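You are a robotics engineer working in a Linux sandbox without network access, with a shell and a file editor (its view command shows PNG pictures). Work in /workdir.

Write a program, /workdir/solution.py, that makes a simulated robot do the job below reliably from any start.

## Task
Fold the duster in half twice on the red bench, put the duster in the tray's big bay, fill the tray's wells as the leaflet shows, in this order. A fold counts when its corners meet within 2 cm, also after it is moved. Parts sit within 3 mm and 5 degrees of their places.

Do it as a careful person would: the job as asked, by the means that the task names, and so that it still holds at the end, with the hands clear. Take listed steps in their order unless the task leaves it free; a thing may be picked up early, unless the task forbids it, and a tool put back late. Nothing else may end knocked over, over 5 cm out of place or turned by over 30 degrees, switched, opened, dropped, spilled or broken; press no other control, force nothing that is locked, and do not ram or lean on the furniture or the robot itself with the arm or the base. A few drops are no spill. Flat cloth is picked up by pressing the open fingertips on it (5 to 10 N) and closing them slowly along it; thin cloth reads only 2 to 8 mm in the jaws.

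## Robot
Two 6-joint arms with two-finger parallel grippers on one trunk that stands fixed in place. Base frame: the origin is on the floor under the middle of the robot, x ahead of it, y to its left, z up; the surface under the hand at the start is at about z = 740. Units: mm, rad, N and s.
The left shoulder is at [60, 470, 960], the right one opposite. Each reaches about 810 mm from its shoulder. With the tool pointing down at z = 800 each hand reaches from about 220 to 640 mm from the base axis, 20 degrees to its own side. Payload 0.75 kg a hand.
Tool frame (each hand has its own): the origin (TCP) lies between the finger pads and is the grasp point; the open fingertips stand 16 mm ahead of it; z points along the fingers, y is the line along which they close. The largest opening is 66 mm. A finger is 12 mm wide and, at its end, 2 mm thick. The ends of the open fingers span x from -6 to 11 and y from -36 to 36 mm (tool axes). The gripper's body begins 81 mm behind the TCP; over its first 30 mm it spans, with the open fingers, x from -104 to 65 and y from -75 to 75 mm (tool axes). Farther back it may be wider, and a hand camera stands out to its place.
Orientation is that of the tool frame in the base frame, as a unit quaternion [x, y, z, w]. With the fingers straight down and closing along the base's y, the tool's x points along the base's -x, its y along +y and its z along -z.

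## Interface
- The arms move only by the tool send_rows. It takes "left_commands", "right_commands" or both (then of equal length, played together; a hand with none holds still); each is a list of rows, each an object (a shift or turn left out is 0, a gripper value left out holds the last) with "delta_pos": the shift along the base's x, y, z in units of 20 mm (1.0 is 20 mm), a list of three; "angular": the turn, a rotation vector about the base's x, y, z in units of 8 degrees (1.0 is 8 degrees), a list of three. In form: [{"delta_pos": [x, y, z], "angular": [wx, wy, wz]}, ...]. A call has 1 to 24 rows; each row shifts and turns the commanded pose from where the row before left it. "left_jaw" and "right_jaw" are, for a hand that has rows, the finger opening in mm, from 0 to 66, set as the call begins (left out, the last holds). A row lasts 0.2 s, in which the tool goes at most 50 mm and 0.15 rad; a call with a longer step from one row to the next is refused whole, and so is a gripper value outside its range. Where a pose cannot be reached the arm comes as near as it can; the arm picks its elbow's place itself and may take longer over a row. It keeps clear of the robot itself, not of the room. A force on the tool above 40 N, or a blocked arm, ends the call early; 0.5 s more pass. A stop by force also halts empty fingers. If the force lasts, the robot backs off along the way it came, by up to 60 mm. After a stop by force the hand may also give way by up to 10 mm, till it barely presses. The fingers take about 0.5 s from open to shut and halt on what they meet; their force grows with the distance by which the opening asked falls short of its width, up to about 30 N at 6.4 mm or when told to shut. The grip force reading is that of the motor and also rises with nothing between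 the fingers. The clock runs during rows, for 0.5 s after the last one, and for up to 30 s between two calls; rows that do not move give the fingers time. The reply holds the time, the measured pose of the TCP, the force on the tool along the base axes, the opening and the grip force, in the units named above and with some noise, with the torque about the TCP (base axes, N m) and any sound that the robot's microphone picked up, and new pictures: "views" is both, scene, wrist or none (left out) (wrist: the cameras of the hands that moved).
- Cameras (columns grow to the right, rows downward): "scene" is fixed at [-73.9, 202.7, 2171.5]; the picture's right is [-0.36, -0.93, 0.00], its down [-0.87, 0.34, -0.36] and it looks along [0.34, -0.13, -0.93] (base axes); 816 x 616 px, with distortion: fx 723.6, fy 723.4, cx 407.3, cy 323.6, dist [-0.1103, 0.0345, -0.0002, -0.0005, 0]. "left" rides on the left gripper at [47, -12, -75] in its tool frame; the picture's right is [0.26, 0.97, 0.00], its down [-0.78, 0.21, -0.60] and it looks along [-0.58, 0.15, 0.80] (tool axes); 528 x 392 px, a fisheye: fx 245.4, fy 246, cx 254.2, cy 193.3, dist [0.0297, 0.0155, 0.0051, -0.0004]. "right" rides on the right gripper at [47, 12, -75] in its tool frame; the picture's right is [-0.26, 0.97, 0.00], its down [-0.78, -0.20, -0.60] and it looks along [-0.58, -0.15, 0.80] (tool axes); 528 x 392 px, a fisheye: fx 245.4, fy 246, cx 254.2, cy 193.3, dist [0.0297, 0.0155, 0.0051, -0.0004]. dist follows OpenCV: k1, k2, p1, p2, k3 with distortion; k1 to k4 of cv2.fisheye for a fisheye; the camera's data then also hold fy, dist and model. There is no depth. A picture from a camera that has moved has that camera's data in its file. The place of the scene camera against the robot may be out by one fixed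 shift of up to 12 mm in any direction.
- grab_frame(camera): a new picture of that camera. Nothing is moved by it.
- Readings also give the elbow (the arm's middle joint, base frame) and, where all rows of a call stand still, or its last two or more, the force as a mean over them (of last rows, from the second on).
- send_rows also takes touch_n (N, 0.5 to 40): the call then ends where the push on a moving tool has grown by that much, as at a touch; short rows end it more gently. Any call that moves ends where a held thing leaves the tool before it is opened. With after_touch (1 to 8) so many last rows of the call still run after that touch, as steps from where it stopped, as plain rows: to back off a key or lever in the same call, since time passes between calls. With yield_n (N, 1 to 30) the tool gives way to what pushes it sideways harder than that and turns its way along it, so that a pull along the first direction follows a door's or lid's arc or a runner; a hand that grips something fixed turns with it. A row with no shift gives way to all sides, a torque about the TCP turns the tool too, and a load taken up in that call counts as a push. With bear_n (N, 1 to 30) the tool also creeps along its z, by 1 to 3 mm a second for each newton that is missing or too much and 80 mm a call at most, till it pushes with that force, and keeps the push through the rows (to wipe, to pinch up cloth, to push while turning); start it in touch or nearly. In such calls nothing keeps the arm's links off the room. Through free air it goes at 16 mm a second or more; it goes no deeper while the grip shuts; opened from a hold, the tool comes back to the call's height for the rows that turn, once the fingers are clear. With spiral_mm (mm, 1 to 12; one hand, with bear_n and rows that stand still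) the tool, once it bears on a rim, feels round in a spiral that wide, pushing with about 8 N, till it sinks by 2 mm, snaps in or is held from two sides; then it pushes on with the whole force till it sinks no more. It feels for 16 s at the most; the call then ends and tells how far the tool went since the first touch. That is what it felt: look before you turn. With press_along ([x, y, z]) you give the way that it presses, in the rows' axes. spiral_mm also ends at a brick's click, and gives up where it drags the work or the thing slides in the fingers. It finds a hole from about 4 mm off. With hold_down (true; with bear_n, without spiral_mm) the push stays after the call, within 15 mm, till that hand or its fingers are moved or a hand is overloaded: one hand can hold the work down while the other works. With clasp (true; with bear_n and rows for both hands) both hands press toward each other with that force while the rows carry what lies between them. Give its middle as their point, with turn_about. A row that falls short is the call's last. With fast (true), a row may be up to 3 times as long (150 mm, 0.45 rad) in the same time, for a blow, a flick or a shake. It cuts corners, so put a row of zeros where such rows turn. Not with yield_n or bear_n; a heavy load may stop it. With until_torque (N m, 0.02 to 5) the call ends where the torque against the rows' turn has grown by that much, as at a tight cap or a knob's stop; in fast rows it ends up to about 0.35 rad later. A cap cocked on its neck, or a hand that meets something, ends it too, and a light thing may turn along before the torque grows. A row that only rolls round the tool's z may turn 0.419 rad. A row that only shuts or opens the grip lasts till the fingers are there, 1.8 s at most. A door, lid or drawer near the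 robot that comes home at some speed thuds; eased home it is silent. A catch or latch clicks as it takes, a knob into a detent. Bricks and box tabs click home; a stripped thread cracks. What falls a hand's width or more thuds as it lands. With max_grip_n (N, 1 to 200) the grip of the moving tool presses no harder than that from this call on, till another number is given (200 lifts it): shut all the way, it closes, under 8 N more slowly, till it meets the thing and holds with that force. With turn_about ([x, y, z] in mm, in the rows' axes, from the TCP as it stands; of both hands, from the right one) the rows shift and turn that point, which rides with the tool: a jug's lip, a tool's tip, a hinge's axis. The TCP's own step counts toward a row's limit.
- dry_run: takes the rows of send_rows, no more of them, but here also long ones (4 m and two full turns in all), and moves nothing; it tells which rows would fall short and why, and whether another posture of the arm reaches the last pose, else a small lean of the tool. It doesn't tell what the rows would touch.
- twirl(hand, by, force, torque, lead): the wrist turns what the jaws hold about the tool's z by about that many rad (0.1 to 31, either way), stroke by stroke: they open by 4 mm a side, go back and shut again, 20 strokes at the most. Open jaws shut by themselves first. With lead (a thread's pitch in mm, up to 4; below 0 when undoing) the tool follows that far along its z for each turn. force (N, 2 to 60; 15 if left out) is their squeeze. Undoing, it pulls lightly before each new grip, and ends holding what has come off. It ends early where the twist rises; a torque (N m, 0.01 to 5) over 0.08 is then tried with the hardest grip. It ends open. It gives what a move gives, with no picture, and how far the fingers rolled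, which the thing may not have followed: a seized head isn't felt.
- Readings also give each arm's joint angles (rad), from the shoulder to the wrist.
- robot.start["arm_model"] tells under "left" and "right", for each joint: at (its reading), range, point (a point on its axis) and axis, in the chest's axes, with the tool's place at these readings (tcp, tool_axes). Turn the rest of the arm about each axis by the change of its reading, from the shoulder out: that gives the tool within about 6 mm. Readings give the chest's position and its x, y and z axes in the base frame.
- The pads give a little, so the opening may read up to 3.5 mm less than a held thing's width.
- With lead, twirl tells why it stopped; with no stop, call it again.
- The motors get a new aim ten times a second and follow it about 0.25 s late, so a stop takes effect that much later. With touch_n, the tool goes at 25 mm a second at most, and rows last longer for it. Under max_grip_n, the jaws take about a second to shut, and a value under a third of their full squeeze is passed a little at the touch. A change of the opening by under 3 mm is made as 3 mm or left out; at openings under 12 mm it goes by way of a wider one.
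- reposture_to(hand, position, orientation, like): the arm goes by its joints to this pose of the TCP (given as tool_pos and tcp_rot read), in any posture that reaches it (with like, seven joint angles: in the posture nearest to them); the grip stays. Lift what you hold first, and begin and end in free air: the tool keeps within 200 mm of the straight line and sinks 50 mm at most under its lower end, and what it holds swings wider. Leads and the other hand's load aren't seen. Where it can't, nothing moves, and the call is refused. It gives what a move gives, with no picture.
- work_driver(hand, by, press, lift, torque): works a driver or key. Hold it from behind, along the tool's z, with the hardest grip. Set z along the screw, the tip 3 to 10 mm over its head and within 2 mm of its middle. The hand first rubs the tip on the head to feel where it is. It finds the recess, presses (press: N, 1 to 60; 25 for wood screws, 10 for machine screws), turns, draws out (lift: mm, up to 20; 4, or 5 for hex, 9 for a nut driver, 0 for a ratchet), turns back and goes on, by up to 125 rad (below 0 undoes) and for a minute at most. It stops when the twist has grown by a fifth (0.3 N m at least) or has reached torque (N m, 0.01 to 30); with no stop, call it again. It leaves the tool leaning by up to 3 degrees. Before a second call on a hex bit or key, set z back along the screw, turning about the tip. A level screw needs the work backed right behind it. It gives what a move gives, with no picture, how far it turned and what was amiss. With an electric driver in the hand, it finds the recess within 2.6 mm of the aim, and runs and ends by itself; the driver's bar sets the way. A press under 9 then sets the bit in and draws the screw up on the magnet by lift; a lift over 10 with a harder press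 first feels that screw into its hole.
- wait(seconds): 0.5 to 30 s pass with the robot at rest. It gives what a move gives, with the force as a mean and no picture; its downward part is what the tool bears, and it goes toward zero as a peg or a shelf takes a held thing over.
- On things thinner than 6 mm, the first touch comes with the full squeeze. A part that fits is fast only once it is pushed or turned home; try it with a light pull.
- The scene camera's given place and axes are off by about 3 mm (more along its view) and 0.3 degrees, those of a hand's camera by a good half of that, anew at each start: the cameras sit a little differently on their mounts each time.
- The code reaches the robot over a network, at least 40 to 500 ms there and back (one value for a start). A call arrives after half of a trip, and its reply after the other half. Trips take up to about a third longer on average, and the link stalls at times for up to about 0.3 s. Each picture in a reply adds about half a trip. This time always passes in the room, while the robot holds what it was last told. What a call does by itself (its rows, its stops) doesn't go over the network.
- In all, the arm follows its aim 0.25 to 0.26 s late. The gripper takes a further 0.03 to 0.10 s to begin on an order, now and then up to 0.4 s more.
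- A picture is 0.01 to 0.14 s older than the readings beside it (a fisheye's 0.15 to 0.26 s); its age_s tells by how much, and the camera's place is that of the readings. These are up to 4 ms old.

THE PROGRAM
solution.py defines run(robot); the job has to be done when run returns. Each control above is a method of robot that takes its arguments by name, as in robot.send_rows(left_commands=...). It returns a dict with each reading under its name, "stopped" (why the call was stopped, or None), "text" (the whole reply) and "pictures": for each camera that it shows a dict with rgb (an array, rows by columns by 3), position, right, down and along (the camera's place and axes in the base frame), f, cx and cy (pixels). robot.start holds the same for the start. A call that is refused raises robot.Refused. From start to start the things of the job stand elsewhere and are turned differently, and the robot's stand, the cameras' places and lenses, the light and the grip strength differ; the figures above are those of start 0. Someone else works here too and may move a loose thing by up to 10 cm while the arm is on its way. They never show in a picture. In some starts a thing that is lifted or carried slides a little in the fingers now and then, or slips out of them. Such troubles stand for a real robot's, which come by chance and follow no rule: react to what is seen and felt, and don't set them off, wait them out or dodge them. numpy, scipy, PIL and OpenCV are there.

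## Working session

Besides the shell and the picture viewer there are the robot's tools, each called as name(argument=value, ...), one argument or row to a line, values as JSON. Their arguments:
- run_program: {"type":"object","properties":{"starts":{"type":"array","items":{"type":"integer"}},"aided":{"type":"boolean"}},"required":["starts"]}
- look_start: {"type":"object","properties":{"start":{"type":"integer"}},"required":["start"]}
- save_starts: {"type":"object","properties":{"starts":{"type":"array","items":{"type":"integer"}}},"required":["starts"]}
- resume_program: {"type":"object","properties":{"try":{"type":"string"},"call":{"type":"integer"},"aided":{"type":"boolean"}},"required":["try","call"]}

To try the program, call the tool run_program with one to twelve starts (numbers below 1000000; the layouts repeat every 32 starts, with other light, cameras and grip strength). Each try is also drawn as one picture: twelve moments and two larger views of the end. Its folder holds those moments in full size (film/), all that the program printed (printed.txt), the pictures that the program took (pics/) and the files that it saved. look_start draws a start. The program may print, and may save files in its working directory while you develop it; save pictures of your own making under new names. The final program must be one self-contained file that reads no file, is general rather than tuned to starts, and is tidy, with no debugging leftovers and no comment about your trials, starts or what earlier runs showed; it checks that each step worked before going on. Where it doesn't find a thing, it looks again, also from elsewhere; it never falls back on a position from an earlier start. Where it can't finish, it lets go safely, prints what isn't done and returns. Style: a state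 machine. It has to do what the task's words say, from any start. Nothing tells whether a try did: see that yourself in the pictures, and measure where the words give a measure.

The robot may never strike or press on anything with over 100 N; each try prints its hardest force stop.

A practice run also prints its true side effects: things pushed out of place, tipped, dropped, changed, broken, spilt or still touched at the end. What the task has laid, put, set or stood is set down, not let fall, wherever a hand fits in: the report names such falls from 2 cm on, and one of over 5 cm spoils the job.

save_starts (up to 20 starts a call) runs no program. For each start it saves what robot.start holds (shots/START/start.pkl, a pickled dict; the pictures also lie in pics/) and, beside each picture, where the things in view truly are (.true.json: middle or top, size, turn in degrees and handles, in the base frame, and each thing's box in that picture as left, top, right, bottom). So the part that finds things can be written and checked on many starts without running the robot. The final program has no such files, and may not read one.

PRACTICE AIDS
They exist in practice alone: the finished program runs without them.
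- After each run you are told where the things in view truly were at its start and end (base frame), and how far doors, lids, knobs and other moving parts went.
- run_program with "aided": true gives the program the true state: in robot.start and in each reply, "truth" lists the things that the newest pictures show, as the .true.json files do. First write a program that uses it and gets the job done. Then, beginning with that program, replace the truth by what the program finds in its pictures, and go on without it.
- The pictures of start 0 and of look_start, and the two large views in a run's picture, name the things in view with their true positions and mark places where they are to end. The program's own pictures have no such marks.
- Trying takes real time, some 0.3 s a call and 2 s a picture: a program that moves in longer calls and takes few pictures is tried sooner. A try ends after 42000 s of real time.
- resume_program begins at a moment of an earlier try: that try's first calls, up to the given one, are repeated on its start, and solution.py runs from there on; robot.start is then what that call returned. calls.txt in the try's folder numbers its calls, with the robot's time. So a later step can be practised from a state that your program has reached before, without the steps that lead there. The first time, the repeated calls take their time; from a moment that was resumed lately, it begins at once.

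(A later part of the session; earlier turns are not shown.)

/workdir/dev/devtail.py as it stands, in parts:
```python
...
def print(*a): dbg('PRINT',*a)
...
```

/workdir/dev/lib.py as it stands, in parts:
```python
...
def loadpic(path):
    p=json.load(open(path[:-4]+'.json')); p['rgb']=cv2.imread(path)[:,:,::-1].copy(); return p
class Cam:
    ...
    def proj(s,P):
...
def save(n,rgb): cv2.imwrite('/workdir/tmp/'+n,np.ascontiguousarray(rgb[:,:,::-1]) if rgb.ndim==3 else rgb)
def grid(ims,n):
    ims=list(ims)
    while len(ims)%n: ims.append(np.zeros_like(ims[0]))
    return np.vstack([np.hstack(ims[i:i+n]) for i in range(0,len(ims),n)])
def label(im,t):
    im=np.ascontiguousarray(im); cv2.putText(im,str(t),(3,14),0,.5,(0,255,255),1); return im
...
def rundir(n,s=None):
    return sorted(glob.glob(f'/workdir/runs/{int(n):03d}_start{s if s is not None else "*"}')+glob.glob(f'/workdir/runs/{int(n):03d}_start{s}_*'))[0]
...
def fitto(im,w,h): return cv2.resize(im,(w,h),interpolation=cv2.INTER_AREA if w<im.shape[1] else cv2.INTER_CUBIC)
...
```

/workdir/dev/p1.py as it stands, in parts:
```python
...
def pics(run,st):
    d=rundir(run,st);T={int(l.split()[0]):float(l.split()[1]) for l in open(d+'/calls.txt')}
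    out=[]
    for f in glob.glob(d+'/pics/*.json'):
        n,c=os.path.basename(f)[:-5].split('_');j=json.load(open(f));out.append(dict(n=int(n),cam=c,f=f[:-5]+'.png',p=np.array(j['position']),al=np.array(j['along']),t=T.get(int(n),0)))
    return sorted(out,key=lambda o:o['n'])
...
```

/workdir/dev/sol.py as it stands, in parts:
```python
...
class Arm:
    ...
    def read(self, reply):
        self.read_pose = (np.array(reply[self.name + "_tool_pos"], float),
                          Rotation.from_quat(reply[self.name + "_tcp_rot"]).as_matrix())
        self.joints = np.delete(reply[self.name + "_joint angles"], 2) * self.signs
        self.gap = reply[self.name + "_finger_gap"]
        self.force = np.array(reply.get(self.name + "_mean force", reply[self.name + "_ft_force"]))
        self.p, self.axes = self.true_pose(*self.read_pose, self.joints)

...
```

run_program(
  starts=[246,247,248,249,250,251,252,253,254,255,256,257],
)

```text
start 246: the program ran to its end; ended at 1483 s after 760 calls; force stops 0; side effects: none; picture: runs/064_start246/film.png
truly, at the start (base frame, mm): duster middle [506.0, 67.0, 755.0], its own corners [[482.0, 208.0, 742.0], [515.0, 98.0, 741.0], [614.0, -60.0, 741.0], [429.0, 93.0, 741.0]], 28% lying open; red bench top [590.0, 50.0, 740.0], turned -90.0 degrees; tray's big bay top [531.0, -255.0, 748.0], turned -90.0 degrees; oil bottle middle [442.0, 487.0, 785.0], turned 83.0 degrees; beeswax tin middle [616.0, 336.0, 758.0], turned 38.0 degrees; soap bottle middle [311.0, 432.0, 785.0], turned 178.0 degrees; black filler stick middle [522.0, 355.0, 768.0], turned 7.0 degrees; red filler stick middle [478.0, 411.0, 768.0], turned -10.0 degrees; cream filler stick middle [396.0, 343.0, 768.0],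 turned 170.0 degrees; cork rubber middle [633.0, 427.0, 765.0], turned 68.0 degrees; wooden kit tray middle [468.0, -255.0, 756.0], turned -90.0 degrees
truly, at the end (base frame, mm): duster middle [521.0, -262.0, 751.0], its own corners [[444.0, -187.0, 754.0], [446.0, -193.0, 766.0], [445.0, -198.0, 767.0], [443.0, -189.0, 749.0]], 26% lying open; red bench top [590.0, 50.0, 740.0], turned -90.0 degrees; tray's big bay top [531.0, -255.0, 748.0], turned -90.0 degrees; oil bottle middle [389.0, -186.0, 793.0], turned 26.0 degrees; beeswax tin middle [389.0, -255.0, 766.0], turned -40.0 degrees; soap bottle middle [388.0, -323.0, 793.0], turned 132.0 degrees; black filler stick middle [324.0, -175.0, 776.0], turned -90.0 degrees; red filler stick middle [323.0, -218.0, 776.0], turned -90.0 degrees; cream filler stick middle [323.0, -261.0, 776.0], turned 90.0 degrees; cork rubber middle [323.0, -321.0, 773.0], turned 90.0 degrees; wooden kit tray middle [468.0, -255.0, 756.0], turned -90.0 degrees
The kit is packed.

start 247: the program ran to its end; ended at 1026 s after 662 calls; force stops 0; side effects: none; picture: runs/064_start247/film.png
truly, at the start (base frame, mm): duster middle [586.0, 29.0, 756.0], its own corners [[571.0, 133.0, 741.0], [582.0, 24.0, 740.0], [630.0, -106.0, 768.0], [572.0, 85.0, 772.0]], 20% lying open; red bench top [640.0, 0.0, 740.0], turned -90.0 degrees; tray's big bay top [581.0, -305.0, 748.0], turned -90.0 degrees; oil bottle middle [738.0, 367.0, 785.0], turned 39.0 degrees; beeswax tin middle [543.0, 181.0, 758.0], turned 79.0 degrees; soap bottle middle [437.0, 346.0, 785.0], turned 47.0 degrees; black filler stick middle [637.0, 511.0, 768.0], turned -52.0 degrees; red filler stick middle [370.0, 215.0,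 768.0], turned -142.0 degrees; cream filler stick middle [438.0, 462.0, 768.0], turned -127.0 degrees; cork rubber middle [643.0, 275.0, 765.0], turned -116.0 degrees; wooden kit tray middle [518.0, -305.0, 756.0], turned -90.0 degrees
truly, at the end (base frame, mm): duster middle [580.0, -313.0, 751.0], its own corners [[500.0, -239.0, 749.0], [506.0, -239.0, 759.0], [504.0, -243.0, 763.0], [499.0, -244.0, 749.0]], 26% lying open; red bench top [640.0, 0.0, 740.0], turned -90.0 degrees; tray's big bay top [581.0, -305.0, 748.0], turned -90.0 degrees; oil bottle middle [439.0, -238.0, 793.0], turned -9.0 degrees; beeswax tin middle [439.0, -306.0, 766.0], turned 26.0 degrees; soap bottle middle [438.0, -373.0, 793.0], turned 7.0 degrees; black filler stick middle [373.0, -225.0, 776.0], turned 180.0 degrees; red filler stick middle [374.0, -267.0, 776.0], turned 180.0 degrees; cream filler stick middle [373.0, -311.0, 776.0], turned -180.0 degrees; cork rubber middle [372.0, -370.0, 773.0], turned -90.0 degrees; wooden kit tray middle [518.0, -305.0, 756.0], turned -90.0 degrees
The kit is packed.

start 248: the program ran to its end; ended at 3390 s after 1775 calls; force stops 0; side effects: none; picture: runs/064_start248/film.png
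truly, at the start (base frame, mm): duster middle [451.0, 9.0, 758.0], its own corners [[377.0, 108.0, 741.0], [442.0, 40.0, 741.0], [514.0, -133.0, 741.0], [383.0, 34.0, 747.0]], 27% lying open; red bench top [590.0, 0.0, 740.0], turned -90.0 degrees; tray's big bay top [531.0, -305.0, 748.0], turned -90.0 degrees; oil bottle middle [587.0, 505.0, 785.0], turned 15.0 degrees; beeswax tin middle [322.0, 267.0, 758.0], turned 168.0 degrees; soap bottle middle [384.0, 448.0, 785.0], turned -89.0 degrees; black filler stick middle [712.0, 379.0, 768.0], turned 149.0 degrees; red filler stick middle [492.0, 252.0, 768.0], turned 163.0 degrees; cream filler stick middle [612.0, 178.0, 768.0], turned 69.0 degrees; cork rubber middle [630.0, 272.0, 765.0], turned 65.0 degrees; wooden kit tray middle [468.0, -305.0, 756.0], turned -90.0 degrees
truly, at the end (base frame, mm): duster middle [524.0, -315.0, 751.0], its own corners [[441.0, -251.0, 762.0], [441.0, -249.0, 751.0], [440.0, -252.0, 750.0], [441.0, -255.0, 767.0]], 25% lying open; red bench top [590.0, 0.0, 740.0], turned -90.0 degrees; tray's big bay top [531.0, -305.0, 748.0], turned -90.0 degrees; oil bottle middle [388.0, -237.0, 793.0], turned -43.0 degrees; beeswax tin middle [388.0, -305.0, 766.0], turned 93.0 degrees; soap bottle middle [388.0, -372.0, 793.0], turned -146.0 degrees; black filler stick middle [324.0, -226.0, 776.0], turned 90.0 degrees; red filler stick middle [322.0, -268.0, 776.0], turned 90.0 degrees; cream filler stick middle [324.0, -312.0, 776.0], turned 0.0 degrees; cork rubber middle [322.0, -372.0, 773.0], turned -90.0 degrees; wooden kit tray middle [468.0, -305.0, 756.0], turned -90.0 degrees
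shake_out: the left hand does not hold the duster
shake_out: the right hand can't get hold of the duster's corner
shake_out: the left hand can't get hold of the duster's corner
fold_once: the duster's trailing hem did not lie flat
The kit is packed.

start 249: the program ran to its end; ended at 2555 s after 1302 calls; force stops 0; side effects: none; picture: runs/064_start249/film.png
truly, at the start (base frame, mm): duster middle [524.0, -48.0, 755.0], its own corners [[461.0, 49.0, 741.0], [498.0, -47.0, 741.0], [620.0, -174.0, 741.0], [464.0, -51.0, 741.0]], 30% lying open; red bench top [590.0, -50.0, 740.0], turned -90.0 degrees; tray's big bay top [531.0, -355.0, 748.0], turned -90.0 degrees; oil bottle middle [612.0, 221.0, 785.0], turned 102.0 degrees; beeswax tin middle [609.0, 147.0, 758.0], turned 151.0 degrees; soap bottle middle [309.0, 381.0, 785.0], turned -26.0 degrees; black filler stick middle [465.0, 318.0, 768.0], turned 86.0 degrees; red filler stick middle [301.0, 273.0, 768.0], turned 154.0 degrees; cream filler stick middle [383.0, 248.0, 768.0], turned -86.0 degrees; cork rubber middle [550.0, 378.0, 765.0], turned 25.0 degrees; wooden kit tray middle [468.0, -355.0, 756.0], turned -90.0 degrees
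truly, at the end (base frame, mm): duster middle [521.0, -366.0, 752.0], its own corners [[436.0, -306.0, 762.0], [440.0, -302.0, 749.0], [439.0, -299.0, 752.0], [439.0, -300.0, 757.0]], 25% lying open; red bench top [590.0, -50.0, 740.0], turned -90.0 degrees; tray's big bay top [531.0, -355.0, 748.0], turned -90.0 degrees; oil bottle middle [388.0, -288.0, 793.0], turned 70.0 degrees; beeswax tin middle [388.0, -355.0, 766.0], turned 86.0 degrees; soap bottle middle [387.0, -422.0, 793.0], turned -64.0 degrees; black filler stick middle [323.0, -276.0, 776.0], turned 0.0 degrees; red filler stick middle [322.0, -319.0, 776.0], turned 90.0 degrees; cream filler stick middle [323.0, -361.0, 776.0], turned -180.0 degrees; cork rubber middle [323.0, -421.0, 773.0], turned -91.0 degrees; wooden kit tray middle [468.0, -355.0, 756.0], turned -90.0 degrees
spread: the right hand does not hold the duster
shake_out: the duster trails no corner
fold_once: the right hand does not hold the duster
fold_once: the duster's trailing hem did not lie flat
The kit is packed.

start 250: the program ran to its end; ended at 2273 s after 1191 calls; force stops 0; side effects: none; picture: runs/064_start250/film.png
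truly, at the start (base frame, mm): duster middle [457.0, 16.0, 755.0], its own corners [[454.0, 121.0, 741.0], [462.0, 9.0, 741.0], [518.0, -122.0, 744.0], [423.0, 57.0, 741.0]], 24% lying open; red bench top [590.0, 0.0, 740.0], turned -90.0 degrees; tray's big bay top [531.0, -305.0, 748.0], turned -90.0 degrees; oil bottle middle [310.0, 277.0, 785.0], turned -172.0 degrees; beeswax tin middle [637.0, 425.0, 758.0], turned -25.0 degrees; soap bottle middle [734.0, 329.0, 785.0], turned 58.0 degrees; black filler stick middle [449.0, 508.0, 768.0], turned 47.0 degrees; red filler stick middle [385.0, 264.0, 768.0], turned -122.0 degrees; cream filler stick middle [552.0, 263.0, 768.0], turned -63.0 degrees; cork rubber middle [392.0, 422.0, 765.0], turned -34.0 degrees; wooden kit tray middle [468.0, -305.0, 756.0], turned -90.0 degrees
truly, at the end (base frame, mm): duster middle [531.0, -305.0, 751.0], its own corners [[460.0, -226.0, 751.0], [458.0, -226.0, 751.0], [465.0, -222.0, 763.0], [464.0, -224.0, 755.0]], 25% lying open; red bench top [590.0, 0.0, 740.0], turned -90.0 degrees; tray's big bay top [531.0, -305.0, 748.0], turned -90.0 degrees; oil bottle middle [388.0, -238.0, 793.0], turned 174.0 degrees; beeswax tin middle [388.0, -306.0, 766.0], turned -83.0 degrees; soap bottle middle [388.0, -372.0, 793.0], turned -9.0 degrees; black filler stick middle [322.0, -225.0, 776.0], turned -90.0 degrees; red filler stick middle [323.0, -269.0, 776.0], turned 180.0 degrees; cream filler stick middle [323.0, -311.0, 776.0], turned -90.0 degrees; cork rubber middle [322.0, -372.0, 773.0], turned -90.0 degrees; wooden kit tray middle [468.0, -305.0, 756.0], turned -90.0 degrees
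shake_out: the left hand can't get hold of the duster's corner
The kit is packed.

start 251: the program ran to its end; ended at 1692 s after 818 calls; force stops 0; side effects: none; picture: runs/064_start251/film.png
truly, at the start (base frame, mm): duster middle [450.0, -40.0, 755.0], its own corners [[356.0, 73.0, 775.0], [451.0, -32.0, 740.0], [603.0, -102.0, 741.0], [399.0, -21.0, 756.0]], 25% lying open; red bench top [590.0, -100.0, 740.0], turned -90.0 degrees; tray's big bay top [531.0, -405.0, 748.0], turned -90.0 degrees; oil bottle middle [364.0, 323.0, 785.0], turned -81.0 degrees; beeswax tin middle [374.0, 41.0, 758.0], turned 26.0 degrees; soap bottle middle [534.0, 156.0, 785.0], turned 173.0 degrees; black filler stick middle [461.0, 370.0, 768.0], turned -38.0 degrees; red filler stick middle [526.0, 255.0, 768.0], turned -63.0 degrees; cream filler stick middle [584.0, 162.0, 768.0], turned -159.0 degrees; cork rubber middle [564.0, 342.0, 765.0], turned -63.0 degrees; wooden kit tray middle [468.0, -405.0, 756.0], turned -90.0 degrees
truly, at the end (base frame, mm): duster middle [524.0, -411.0, 751.0], its own corners [[447.0, -339.0, 763.0], [443.0, -343.0, 750.0], [447.0, -347.0, 767.0], [448.0, -339.0, 767.0]], 26% lying open; red bench top [590.0, -100.0, 740.0], turned -90.0 degrees; tray's big bay top [531.0, -405.0, 748.0], turned -90.0 degrees; oil bottle middle [387.0, -336.0, 793.0], turned -109.0 degrees; beeswax tin middle [388.0, -404.0, 766.0], turned 14.0 degrees; soap bottle middle [388.0, -472.0, 793.0], turned 143.0 degrees; black filler stick middle [323.0, -324.0, 776.0], turned -90.0 degrees; red filler stick middle [323.0, -367.0, 776.0], turned -91.0 degrees; cream filler stick middle [324.0, -410.0, 776.0], turned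 -90.0 degrees; cork rubber middle [323.0, -471.0, 773.0], turned -90.0 degrees; wooden kit tray middle [468.0, -405.0, 756.0], turned -90.0 degrees
fold_once: the duster's trailing hem did not lie flat
The kit is packed.

start 252: the program ran to its end; ended at 1514 s after 773 calls; force stops 0; side effects: none; picture: runs/064_start252/film.png
truly, at the start (base frame, mm): duster middle [436.0, 12.0, 755.0], its own corners [[400.0, 124.0, 741.0], [429.0, 31.0, 740.0], [490.0, -133.0, 741.0], [380.0, 40.0, 741.0]], 28% lying open; red bench top [590.0, 0.0, 740.0], turned -90.0 degrees; tray's big bay top [531.0, -305.0, 748.0], turned -90.0 degrees; oil bottle middle [762.0, 392.0, 785.0], turned -27.0 degrees; beeswax tin middle [504.0, 380.0, 758.0], turned -121.0 degrees; soap bottle middle [630.0, 336.0, 785.0], turned 57.0 degrees; black filler stick middle [281.0, 151.0, 768.0], turned 2.0 degrees; red filler stick middle [286.0, 332.0, 768.0], turned -118.0 degrees; cream filler stick middle [365.0, 340.0, 768.0], turned -96.0 degrees; cork rubber middle [457.0, 258.0, 765.0], turned -172.0 degrees; wooden kit tray middle [468.0, -305.0, 756.0], turned -90.0 degrees
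truly, at the end (base frame, mm): duster middle [527.0, -316.0, 752.0], its own corners [[447.0, -244.0, 753.0], [458.0, -241.0, 749.0], [446.0, -249.0, 762.0], [445.0, -252.0, 767.0]], 25% lying open; red bench top [590.0, 0.0, 740.0], turned -90.0 degrees; tray's big bay top [531.0, -305.0, 748.0], turned -90.0 degrees; oil bottle middle [387.0, -236.0, 793.0], turned -96.0 degrees; beeswax tin middle [389.0, -305.0, 766.0], turned -168.0 degrees; soap bottle middle [387.0, -373.0, 793.0], turned 9.0 degrees; black filler stick middle [324.0, -225.0, 776.0], turned 0.0 degrees; red filler stick middle [323.0, -267.0, 776.0], turned -179.0 degrees; cream filler stick middle [323.0, -310.0, 776.0], turned -180.0 degrees; cork rubber middle [322.0, -370.0, 773.0], turned 90.0 degrees; wooden kit tray middle [468.0, -305.0, 756.0], turned -90.0 degrees
seat: the beeswax tin is not where it was
The kit is packed.

start 253: the program ran to its end; ended at 7305 s after 3435 calls; force stops 2, the hardest at 40 N; side effects: none; picture: runs/064_start253/film.png
truly, at the start (base frame, mm): duster middle [443.0, -89.0, 755.0], its own corners [[359.0, -1.0, 741.0], [446.0, -57.0, 741.0], [582.0, -114.0, 741.0], [406.0, -152.0, 740.0]], 25% lying open; red bench top [590.0, -100.0, 740.0], turned -90.0 degrees; tray's big bay top [531.0, -405.0, 748.0], turned -90.0 degrees; oil bottle middle [529.0, 251.0, 785.0], turned 134.0 degrees; beeswax tin middle [537.0, 122.0, 758.0], turned -114.0 degrees; soap bottle middle [303.0, 152.0, 785.0], turned -2.0 degrees; black filler stick middle [604.0, 238.0, 768.0], turned -4.0 degrees; red filler stick middle [337.0, 334.0, 768.0], turned 167.0 degrees; cream filler stick middle [371.0, 273.0, 768.0], turned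 -25.0 degrees; cork rubber middle [420.0, 364.0, 765.0], turned 35.0 degrees; wooden kit tray middle [468.0, -405.0, 756.0], turned -90.0 degrees
truly, at the end (base frame, mm): duster middle [526.0, -413.0, 752.0], its own corners [[464.0, -339.0, 755.0], [449.0, -344.0, 760.0], [445.0, -341.0, 753.0], [453.0, -344.0, 761.0]], 25% lying open; red bench top [590.0, -100.0, 740.0], turned -90.0 degrees; tray's big bay top [531.0, -405.0, 748.0], turned -90.0 degrees; oil bottle middle [387.0, -336.0, 793.0], turned 111.0 degrees; beeswax tin middle [389.0, -405.0, 766.0], turned 159.0 degrees; soap bottle middle [388.0, -473.0, 793.0], turned -13.0 degrees; black filler stick middle [323.0, -325.0, 776.0], turned -90.0 degrees; red filler stick middle [323.0, -368.0, 776.0], turned 90.0 degrees; cream filler stick middle [322.0, -412.0, 776.0], turned -90.0 degrees; cork rubber middle [323.0, -470.0, 773.0], turned 90.0 degrees; wooden kit tray middle [468.0, -405.0, 756.0], turned -90.0 degrees
shake_out: the right hand can't get hold of the duster's corner
fold_again: the left hand does not hold both plies fast
fold_again: the hands have no room to hold the duster there
shake_out: the right hand can't get hold of the duster's corner
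shake_out: the duster trails no corner
shake_out: the right hand can't get hold of the duster's corner
fold_again: the hands can't get at the duster's edges
shake_out: the right hand does not hold the duster
shake_out: the duster trails no corner
shake_out: the duster trails no corner
shake_out: the duster is not where it was
shake_out: the left hand can't get hold of the duster's corner
fold_once: the duster's trailing hem did not lie flat
fold_again: the hands have no room to hold the duster there
fold_once: the duster's trailing hem did not lie flat
The kit is packed.

start 254: the program ran to its end; ended at 4938 s after 2344 calls; force stops 0; side effects: none; picture: runs/064_start254/film.png
truly, at the start (base frame, mm): duster middle [519.0, 5.0, 755.0], its own corners [[464.0, 106.0, 741.0], [529.0, 43.0, 741.0], [633.0, -99.0, 741.0], [447.0, -16.0, 741.0]], 26% lying open; red bench top [590.0, 0.0, 740.0], turned -90.0 degrees; tray's big bay top [531.0, -305.0, 748.0], turned -90.0 degrees; oil bottle middle [405.0, 254.0, 785.0], turned -33.0 degrees; beeswax tin middle [343.0, 433.0, 758.0], turned 163.0 degrees; soap bottle middle [415.0, 369.0, 785.0], turned -11.0 degrees; black filler stick middle [430.0, 462.0, 768.0], turned -116.0 degrees; red filler stick middle [405.0, 181.0, 768.0], turned -7.0 degrees; cream filler stick middle [631.0, 141.0, 768.0], turned 159.0 degrees; cork rubber middle [334.0, 177.0, 765.0], turned -50.0 degrees; wooden kit tray middle [468.0, -305.0, 756.0], turned -90.0 degrees
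truly, at the end (base frame, mm): duster middle [521.0, -319.0, 752.0], its own corners [[438.0, -253.0, 763.0], [443.0, -248.0, 752.0], [439.0, -250.0, 751.0], [437.0, -258.0, 765.0]], 25% lying open; red bench top [590.0, 0.0, 740.0], turned -90.0 degrees; tray's big bay top [532.0, -305.0, 748.0], turned -90.0 degrees; oil bottle middle [389.0, -236.0, 793.0], turned -62.0 degrees; beeswax tin middle [389.0, -305.0, 766.0], turned 149.0 degrees; black filler stick middle [323.0, -226.0, 776.0], turned -180.0 degrees; red filler stick middle [323.0, -269.0, 776.0], turned 0.0 degrees; cream filler stick middle [324.0, -310.0, 776.0], turned 90.0 degrees; cork rubber middle [325.0, -371.0, 773.0], turned -90.0 degrees; wooden kit tray middle [469.0, -305.0, 756.0], turned -90.0 degrees
shake_out: the left hand can't get hold of the duster's corner
shake_out: the left hand can't get hold of the duster's corner
shake_out: the left hand does not hold the duster
fold_once: the right hand does not hold the duster
fold_once: the duster's trailing hem did not lie flat
fold_once: the duster's trailing hem did not lie flat
fold_once: the duster's trailing hem did not lie flat
shake_out: the left hand can't get hold of the duster's corner
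fold_once: the duster's trailing hem did not lie flat
fold_again: the hands can't get at the duster's edges
shake_out: the right hand can't get hold of the duster's corner
shake_out: the duster trails no corner
fold_once: the duster's trailing hem did not lie flat
seat: the beeswax tin has swung too far in the jaws
The kit is packed.

start 255: the program ran to its end; ended at 1143 s after 644 calls; force stops 0; side effects: none; picture: runs/064_start255/film.png
truly, at the start (base frame, mm): duster middle [525.0, 76.0, 756.0], its own corners [[525.0, 192.0, 741.0], [533.0, 78.0, 740.0], [546.0, -69.0, 741.0], [521.0, 135.0, 769.0]], 23% lying open; red bench top [590.0, 0.0, 740.0], turned -90.0 degrees; oil bottle middle [384.0, 300.0, 785.0], turned -99.0 degrees; beeswax tin middle [427.0, 388.0, 758.0], turned 97.0 degrees; soap bottle middle [688.0, 347.0, 785.0], turned 161.0 degrees; black filler stick middle [495.0, 274.0, 768.0], turned 59.0 degrees; red filler stick middle [649.0, 450.0, 768.0], turned -146.0 degrees; cream filler stick middle [321.0, 144.0, 768.0], turned -42.0 degrees; cork rubber middle [500.0, 356.0, 765.0], turned -11.0 degrees; wooden kit tray middle [468.0, -305.0, 756.0], turned -90.0 degrees
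truly, at the end (base frame, mm): duster middle [532.0, -303.0, 751.0], its own corners [[463.0, -226.0, 763.0], [468.0, -221.0, 761.0], [464.0, -221.0, 752.0], [460.0, -227.0, 750.0]], 26% lying open; red bench top [590.0, 0.0, 740.0], turned -90.0 degrees; tray's big bay top [531.0, -305.0, 748.0], turned -90.0 degrees; oil bottle middle [388.0, -236.0, 793.0], turned -121.0 degrees; beeswax tin middle [387.0, -305.0, 766.0], turned 95.0 degrees; soap bottle middle [388.0, -372.0, 793.0], turned 115.0 degrees; black filler stick middle [322.0, -224.0, 776.0], turned 0.0 degrees; red filler stick middle [322.0, -268.0, 776.0], turned 90.0 degrees; cream filler stick middle [322.0, -311.0, 776.0], turned -89.0 degrees; cork rubber middle [323.0, -371.0, 773.0], turned -90.0 degrees; wooden kit tray middle [468.0, -305.0, 756.0], turned -90.0 degrees
seat: the beeswax tin has swung too far in the jaws
The kit is packed.

start 256: the program ran to its end; ended at 5137 s after 2275 calls; force stops 0; side effects: none; picture: runs/064_start256/film.png
truly, at the start (base frame, mm): duster middle [460.0, 19.0, 753.0], its own corners [[466.0, 135.0, 741.0], [474.0, 25.0, 741.0], [545.0, -109.0, 741.0], [373.0, 38.0, 741.0]], 30% lying open; red bench top [590.0, 0.0, 740.0], turned -90.0 degrees; tray's big bay top [531.0, -305.0, 748.0], turned -90.0 degrees; oil bottle middle [653.0, 193.0, 785.0], turned -113.0 degrees; beeswax tin middle [526.0, 196.0, 758.0], turned -110.0 degrees; soap bottle middle [447.0, 315.0, 785.0], turned -22.0 degrees; black filler stick middle [384.0, 401.0, 768.0], turned -100.0 degrees; red filler stick middle [318.0, 324.0, 768.0], turned 31.0 degrees; cream filler stick middle [546.0, 432.0, 768.0], turned 94.0 degrees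; cork rubber middle [712.0, 349.0, 765.0], turned 48.0 degrees; wooden kit tray middle [468.0, -305.0, 756.0], turned -90.0 degrees
truly, at the end (base frame, mm): duster middle [520.0, -316.0, 751.0], its own corners [[443.0, -245.0, 761.0], [442.0, -248.0, 752.0], [440.0, -245.0, 753.0], [442.0, -241.0, 755.0]], 25% lying open; red bench top [590.0, 0.0, 740.0], turned -90.0 degrees; tray's big bay top [531.0, -305.0, 748.0], turned -90.0 degrees; oil bottle middle [388.0, -236.0, 793.0], turned -146.0 degrees; beeswax tin middle [387.0, -305.0, 766.0], turned 133.0 degrees; soap bottle middle [388.0, -372.0, 793.0], turned -62.0 degrees; black filler stick middle [323.0, -224.0, 776.0], turned 179.0 degrees; red filler stick middle [323.0, -267.0, 776.0], turned 0.0 degrees; cream filler stick middle [322.0, -311.0, 776.0], turned 1.0 degrees; cork rubber middle [322.0, -370.0, 773.0], turned 90.0 degrees; wooden kit tray middle [468.0, -305.0, 756.0], turned -90.0 degrees
fold_once: the duster's trailing hem did not lie flat
fold_once: the duster's trailing hem did not lie flat
fold_once: the duster's trailing hem did not lie flat
fold_once: the duster's trailing hem did not lie flat
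shake_out: the left hand can't get hold of the duster's corner
fold_again: the left hand does not hold both plies fast
The kit is packed.

start 257: the program ran to its end; ended at 2073 s after 1054 calls; force stops 0; side effects: none; picture: runs/064_start257/film.png
truly, at the start (base frame, mm): duster middle [446.0, 19.0, 756.0], its own corners [[381.0, 109.0, 741.0], [427.0, 23.0, 740.0], [535.0, -111.0, 741.0], [404.0, 47.0, 755.0]], 25% lying open; red bench top [590.0, 0.0, 740.0], turned -90.0 degrees; tray's big bay top [531.0, -305.0, 748.0], turned -90.0 degrees; oil bottle middle [349.0, 535.0, 785.0], turned -66.0 degrees; beeswax tin middle [296.0, 302.0, 758.0], turned 84.0 degrees; soap bottle middle [503.0, 524.0, 785.0], turned -138.0 degrees; black filler stick middle [569.0, 447.0, 768.0], turned 129.0 degrees; red filler stick middle [766.0, 416.0, 768.0], turned 10.0 degrees; cream filler stick middle [461.0, 318.0, 768.0], turned -81.0 degrees; cork rubber middle [309.0, 435.0, 765.0], turned -19.0 degrees; wooden kit tray middle [468.0, -305.0, 756.0], turned -90.0 degrees
truly, at the end (base frame, mm): duster middle [521.0, -319.0, 752.0], its own corners [[442.0, -256.0, 770.0], [446.0, -253.0, 770.0], [433.0, -256.0, 760.0], [440.0, -254.0, 759.0]], 26% lying open; red bench top [590.0, 0.0, 740.0], turned -90.0 degrees; tray's big bay top [531.0, -305.0, 748.0], turned -90.0 degrees; oil bottle middle [388.0, -236.0, 793.0], turned -135.0 degrees; beeswax tin middle [389.0, -305.0, 766.0], turned 39.0 degrees; soap bottle middle [388.0, -373.0, 793.0], turned 154.0 degrees; black filler stick middle [324.0, -224.0, 776.0], turned 0.0 degrees; red filler stick middle [322.0, -269.0, 776.0], turned -90.0 degrees; cream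 filler stick middle [323.0, -312.0, 776.0], turned 180.0 degrees; cork rubber middle [324.0, -371.0, 773.0], turned -90.0 degrees; wooden kit tray middle [468.0, -305.0, 756.0], turned -90.0 degrees
shake_out: the left hand can't get hold of the duster's corner
shake_out: the duster is not where it was
The kit is packed.
```

```bash
cd /workdir/dev; cat sp.py; cat > end64.txt <<'E'
246 [[444.0, -187.0, 754.0], [446.0, -193.0, 766.0], [445.0, -198.0, 767.0], [443.0, -189.0, 749.0]]
247 [[500.0, -239.0, 749.0], [506.0, -239.0, 759.0], [504.0, -243.0, 763.0], [499.0, -244.0, 749.0]]
248 [[441.0, -251.0, 762.0], [441.0, -249.0, 751.0], [440.0, -252.0, 750.0], [441.0, -255.0, 767.0]]
249 [[436.0, -306.0, 762.0], [440.0, -302.0, 749.0], [439.0, -299.0, 752.0], [439.0, -300.0, 757.0]]
250 [[460.0, -226.0, 751.0], [458.0, -226.0, 751.0], [465.0, -222.0, 763.0], [464.0, -224.0, 755.0]]
251 [[447.0, -339.0, 763.0], [443.0, -343.0, 750.0], [447.0, -347.0, 767.0], [448.0, -339.0, 767.0]]
252 [[447.0, -244.0, 753.0], [458.0, -241.0, 749.0], [446.0, -249.0, 762.0], [445.0, -252.0, 767.0]]
253 [[464.0, -339.0, 755.0], [449.0, -344.0, 760.0], [445.0, -341.0, 753.0], [453.0, -344.0, 761.0]]
254 [[438.0, -253.0, 763.0], [443.0, -248.0, 752.0], [439.0, -250.0, 751.0], [437.0, -258.0, 765.0]]
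255 [[463.0, -226.0, 763.0], [468.0, -221.0, 761.0], [464.0, -221.0, 752.0], [460.0, -227.0, 750.0]]
256 [[443.0, -245.0, 761.0], [442.0, -248.0, 752.0], [440.0, -245.0, 753.0], [442.0, -241.0, 755.0]]
257 [[442.0, -256.0, 770.0], [446.0, -253.0, 770.0], [433.0, -256.0, 760.0], [440.0, -254.0, 759.0]]
E
python3 sp.py < end64.txt; du -sh /workdir
```

```text
import sys,json,numpy as np
for l in sys.stdin:
    s,c=l.split(None,1);C=np.array(json.loads(c),float);n=np.linalg.norm
    print(s,'all %.1f adj %.1f 2d %.1f'%(n(C[:,None]-C,axis=-1).max(),n(C-np.roll(C,1,0),axis=-1).max(),n((C[:,None]-C)[...,:2],axis=-1).max()))
246 all 20.2 adj 20.2 2d 11.0
247 all 15.1 adj 14.9 2d 8.6
248 all 17.3 adj 17.3 2d 6.0
249 all 14.2 adj 14.2 2d 7.6
250 all 14.5 adj 14.5 2d 8.1
251 all 18.2 adj 17.9 2d 8.1
252 all 24.8 adj 19.4 2d 17.0
253 all 19.2 adj 16.6 2d 19.1
254 all 17.5 adj 16.2 2d 11.7
255 all 14.9 adj 13.4 2d 10.0
256 all 9.5 adj 9.5 2d 7.0
257 all 16.7 adj 16.7 2d 13.3
4.6G	/workdir
```

View /workdir/runs/064_start254/film.png

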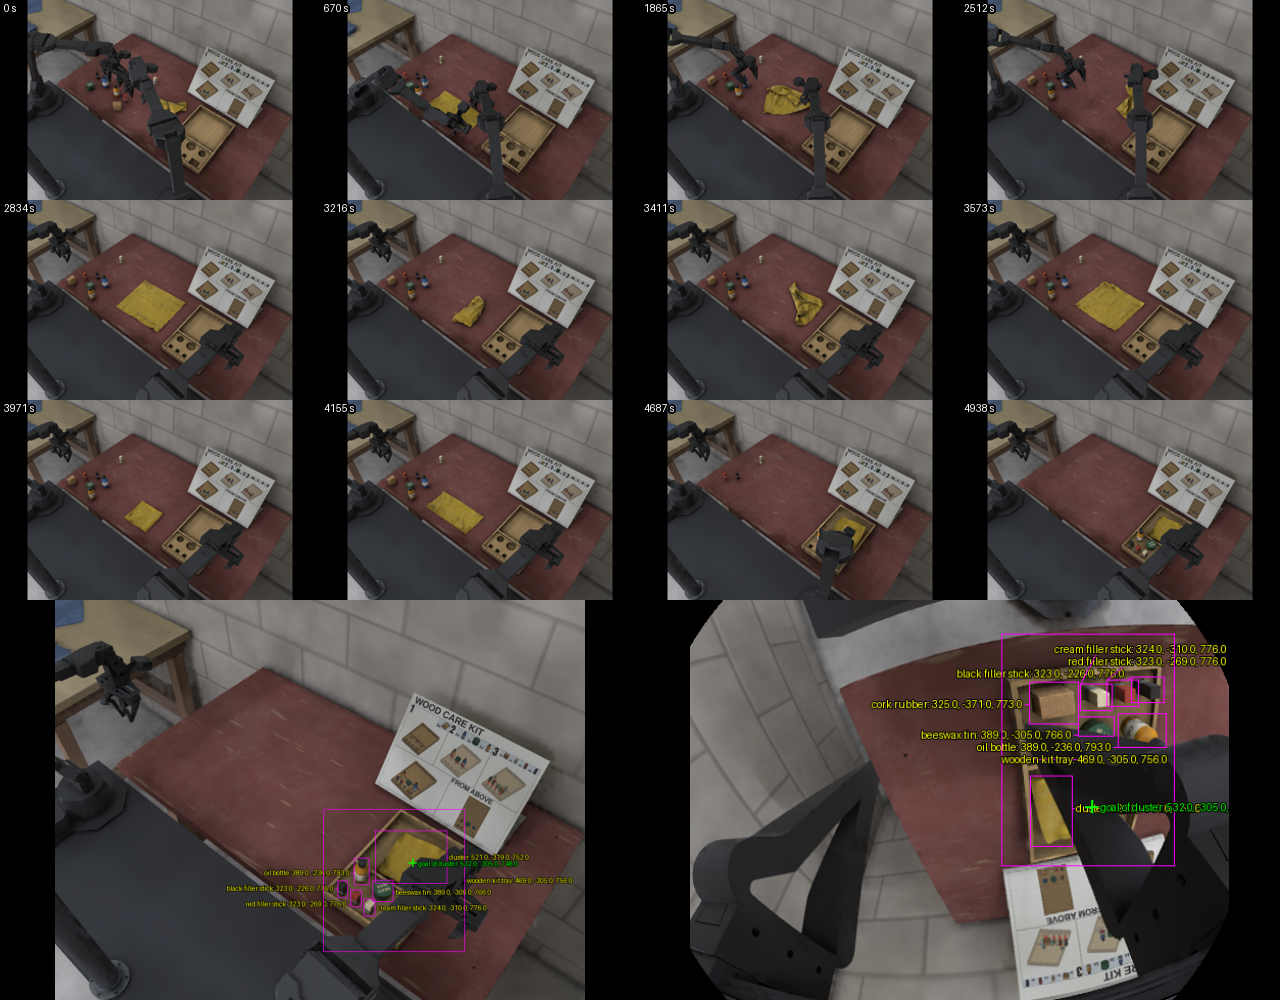

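```bash
cd /workdir/runs; ls 064_start253 064_start253/film; ls 064_start253/pics | wc -l; ls 064_start253/pics | tail -4; head -5 064_start253/calls.txt; grep -v "send_rows$\|grab_frame$" 064_start253/calls.txt | head; cat 064_start253/printed.txt | head -20; cat ../dev/p1.py; ls 064_start254/pics | tail -4
```

```text
064_start253:
calls.txt
film
film.png
pics
printed.txt
solution.py

064_start253/film:
00_0s.png
01_3370s.png
02_4194s.png
03_4841s.png
04_5247s.png
05_5570s.png
06_5902s.png
07_6206s.png
08_6323s.png
09_6516s.png
10_6714s.png
11_7305s.png
1834
991_left.json
991_left.png
992_right.json
992_right.png
1 2.4 s send_rows
2 2.5 s grab_frame
3 2.7 s grab_frame
4 5.8 s send_rows
5 5.9 s grab_frame
shake_out: the right hand can't get hold of the duster's corner
fold_again: the left hand does not hold both plies fast
fold_again: the hands have no room to hold the duster there
shake_out: the right hand can't get hold of the duster's corner
shake_out: the duster trails no corner
shake_out: the right hand can't get hold of the duster's corner
fold_again: the hands can't get at the duster's edges
shake_out: the right hand does not hold the duster
shake_out: the duster trails no corner
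shake_out: the duster trails no corner
shake_out: the duster is not where it was
shake_out: the left hand can't get hold of the duster's corner
fold_once: the duster's trailing hem did not lie flat
fold_again: the hands have no room to hold the duster there
fold_once: the duster's trailing hem did not lie flat
The kit is packed.
from lib import *
import sys,os,re
def pics(run,st):
    d=rundir(run,st);T={int(l.split()[0]):float(l.split()[1]) for l in open(d+'/calls.txt')}
    out=[]
    for f in glob.glob(d+'/pics/*.json'):
        n,c=os.path.basename(f)[:-5].split('_');j=json.load(open(f));out.append(dict(n=int(n),cam=c,f=f[:-5]+'.png',p=np.array(j['position']),al=np.array(j['along']),t=T.get(int(n),0)))
    return sorted(out,key=lambda o:o['n'])
def sees(P):
    return [P[i] for i in range(2,len(P)) if P[i]['cam']=='scene' and P[i-1]['cam']=='right' and P[i-2]['cam']=='left' and P[i-2]['p'][2]>1100]
if __name__=='__main__':
    P=pics(sys.argv[1],sys.argv[2]);S=sees(P);print(len(S));a=int(sys.argv[3])
    ims=[label(Cam(loadpic(o['f'])).top(250,690,-150,290,742,3.4),f"{o['n']}") for o in S[a:a+120]]
    save('a.png',grid(ims,12))
994_left.json
994_left.png
995_right.json
995_right.png
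```

```bash
cd /workdir/dev; cat > p4.py <<'E'
from p1 import *
ims=[]
for st in range(246,258):
    P=[o for o in pics('064',st) if o['cam']=='right'];o=P[-2];c=Cam(loadpic(o['f']))
    ty={246:-255,249:-355,251:-405,253:-405}.get(st,-305);tx=518 if st==247 else 468
    u,v=c.proj([tx-40,ty,760]).astype(int);im=cv2.getRectSubPix(c.rgb,(280,280),(float(u),float(v)))
    ims.append(label(fitto(im,380,380),st))
save('a.png',grid(ims,4))
E
python3 p4.py
```

```text
(no output)
```

View /workdir/tmp/a.png

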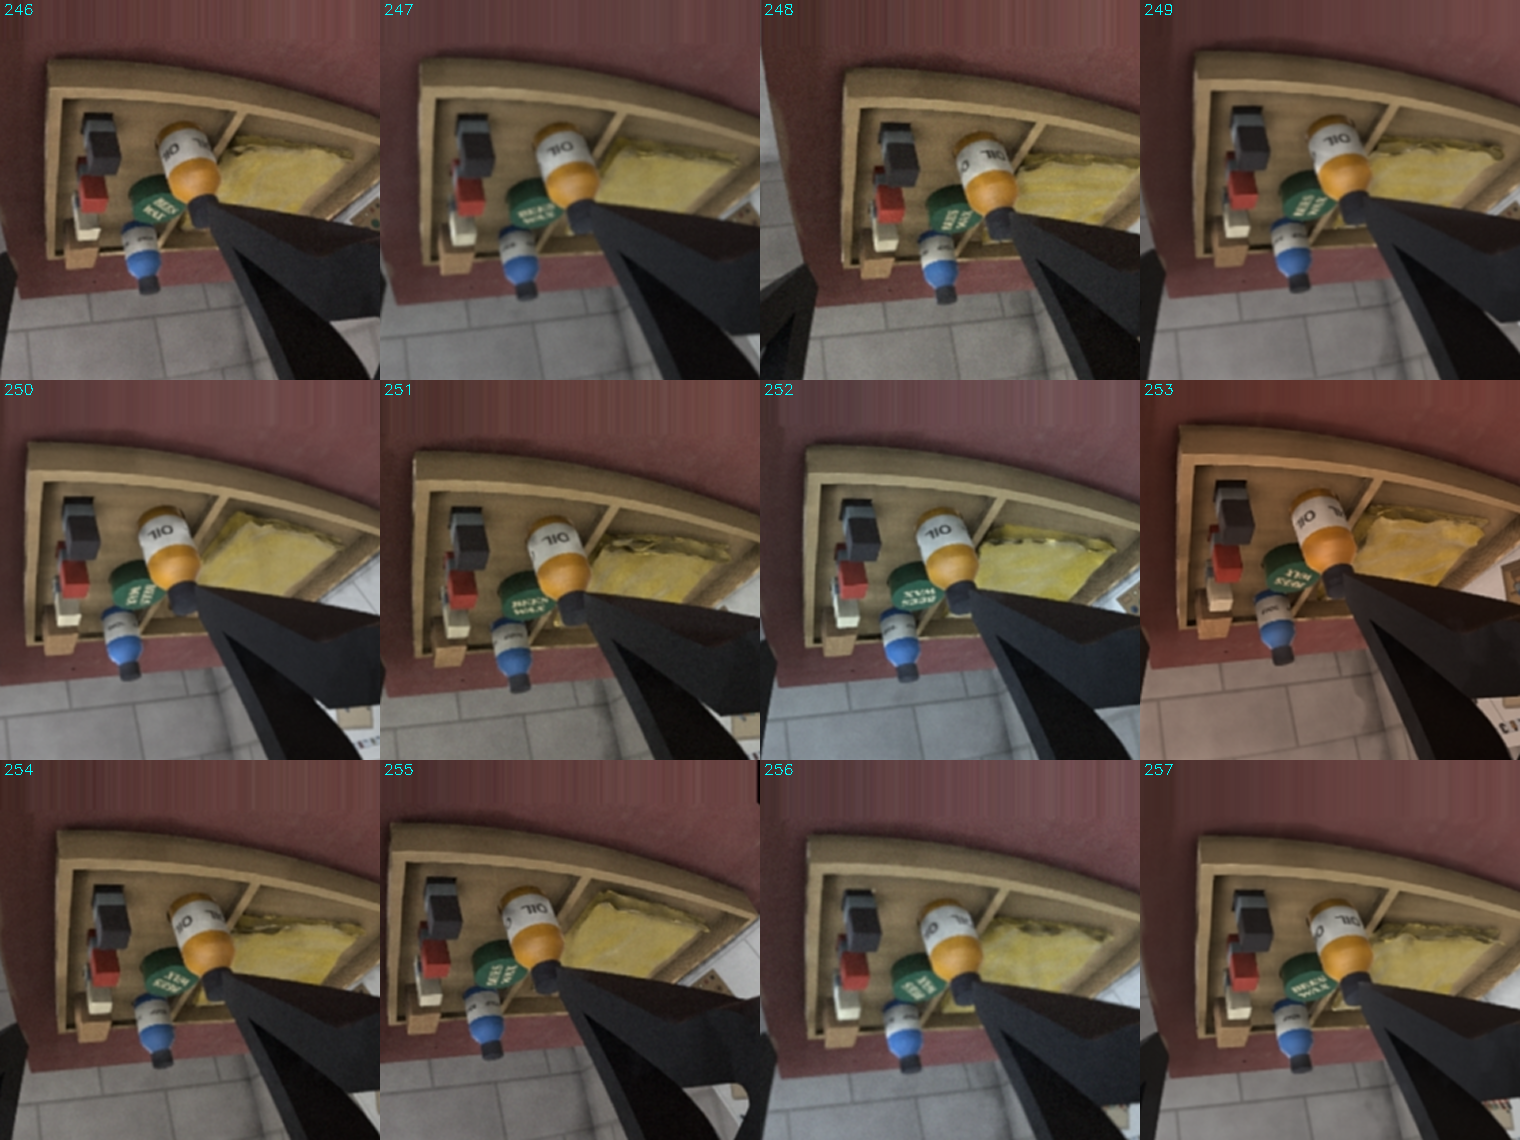

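```bash
cd /workdir/dev; cat > p5.py <<'E'
from p1 import *
P=pics('064',253);d=rundir('064',253)
calls=[l.split() for l in open(d+'/calls.txt')]
g=[c for c in calls if c[3]=='grab_frame'];Q=[o for o in P if o['n']>0]
print(len(g),len(Q),Q[:3][0]['n'],Q[-1]['n'])
print(open(Q[5]['f'][:-4]+'.json').read()[:900])
E
python3 p5.py; python3 p1.py 064 253 0
```

```text
914 914 2 3479
{"position": [223.3, -477.1, 1084.7], "right": [0.2623, 0.965, -0.0003], "down": [0.7741, -0.2103, 0.597], "along": [0.5761, -0.1568, -0.8022], "f": 245.4, "cx": 254.2, "cy": 193.3, "fy": 246.0, "dist": [0.0297, 0.0155, 0.0051, -0.0004], "model": "fisheye", "age_s": 0.178}
88
```

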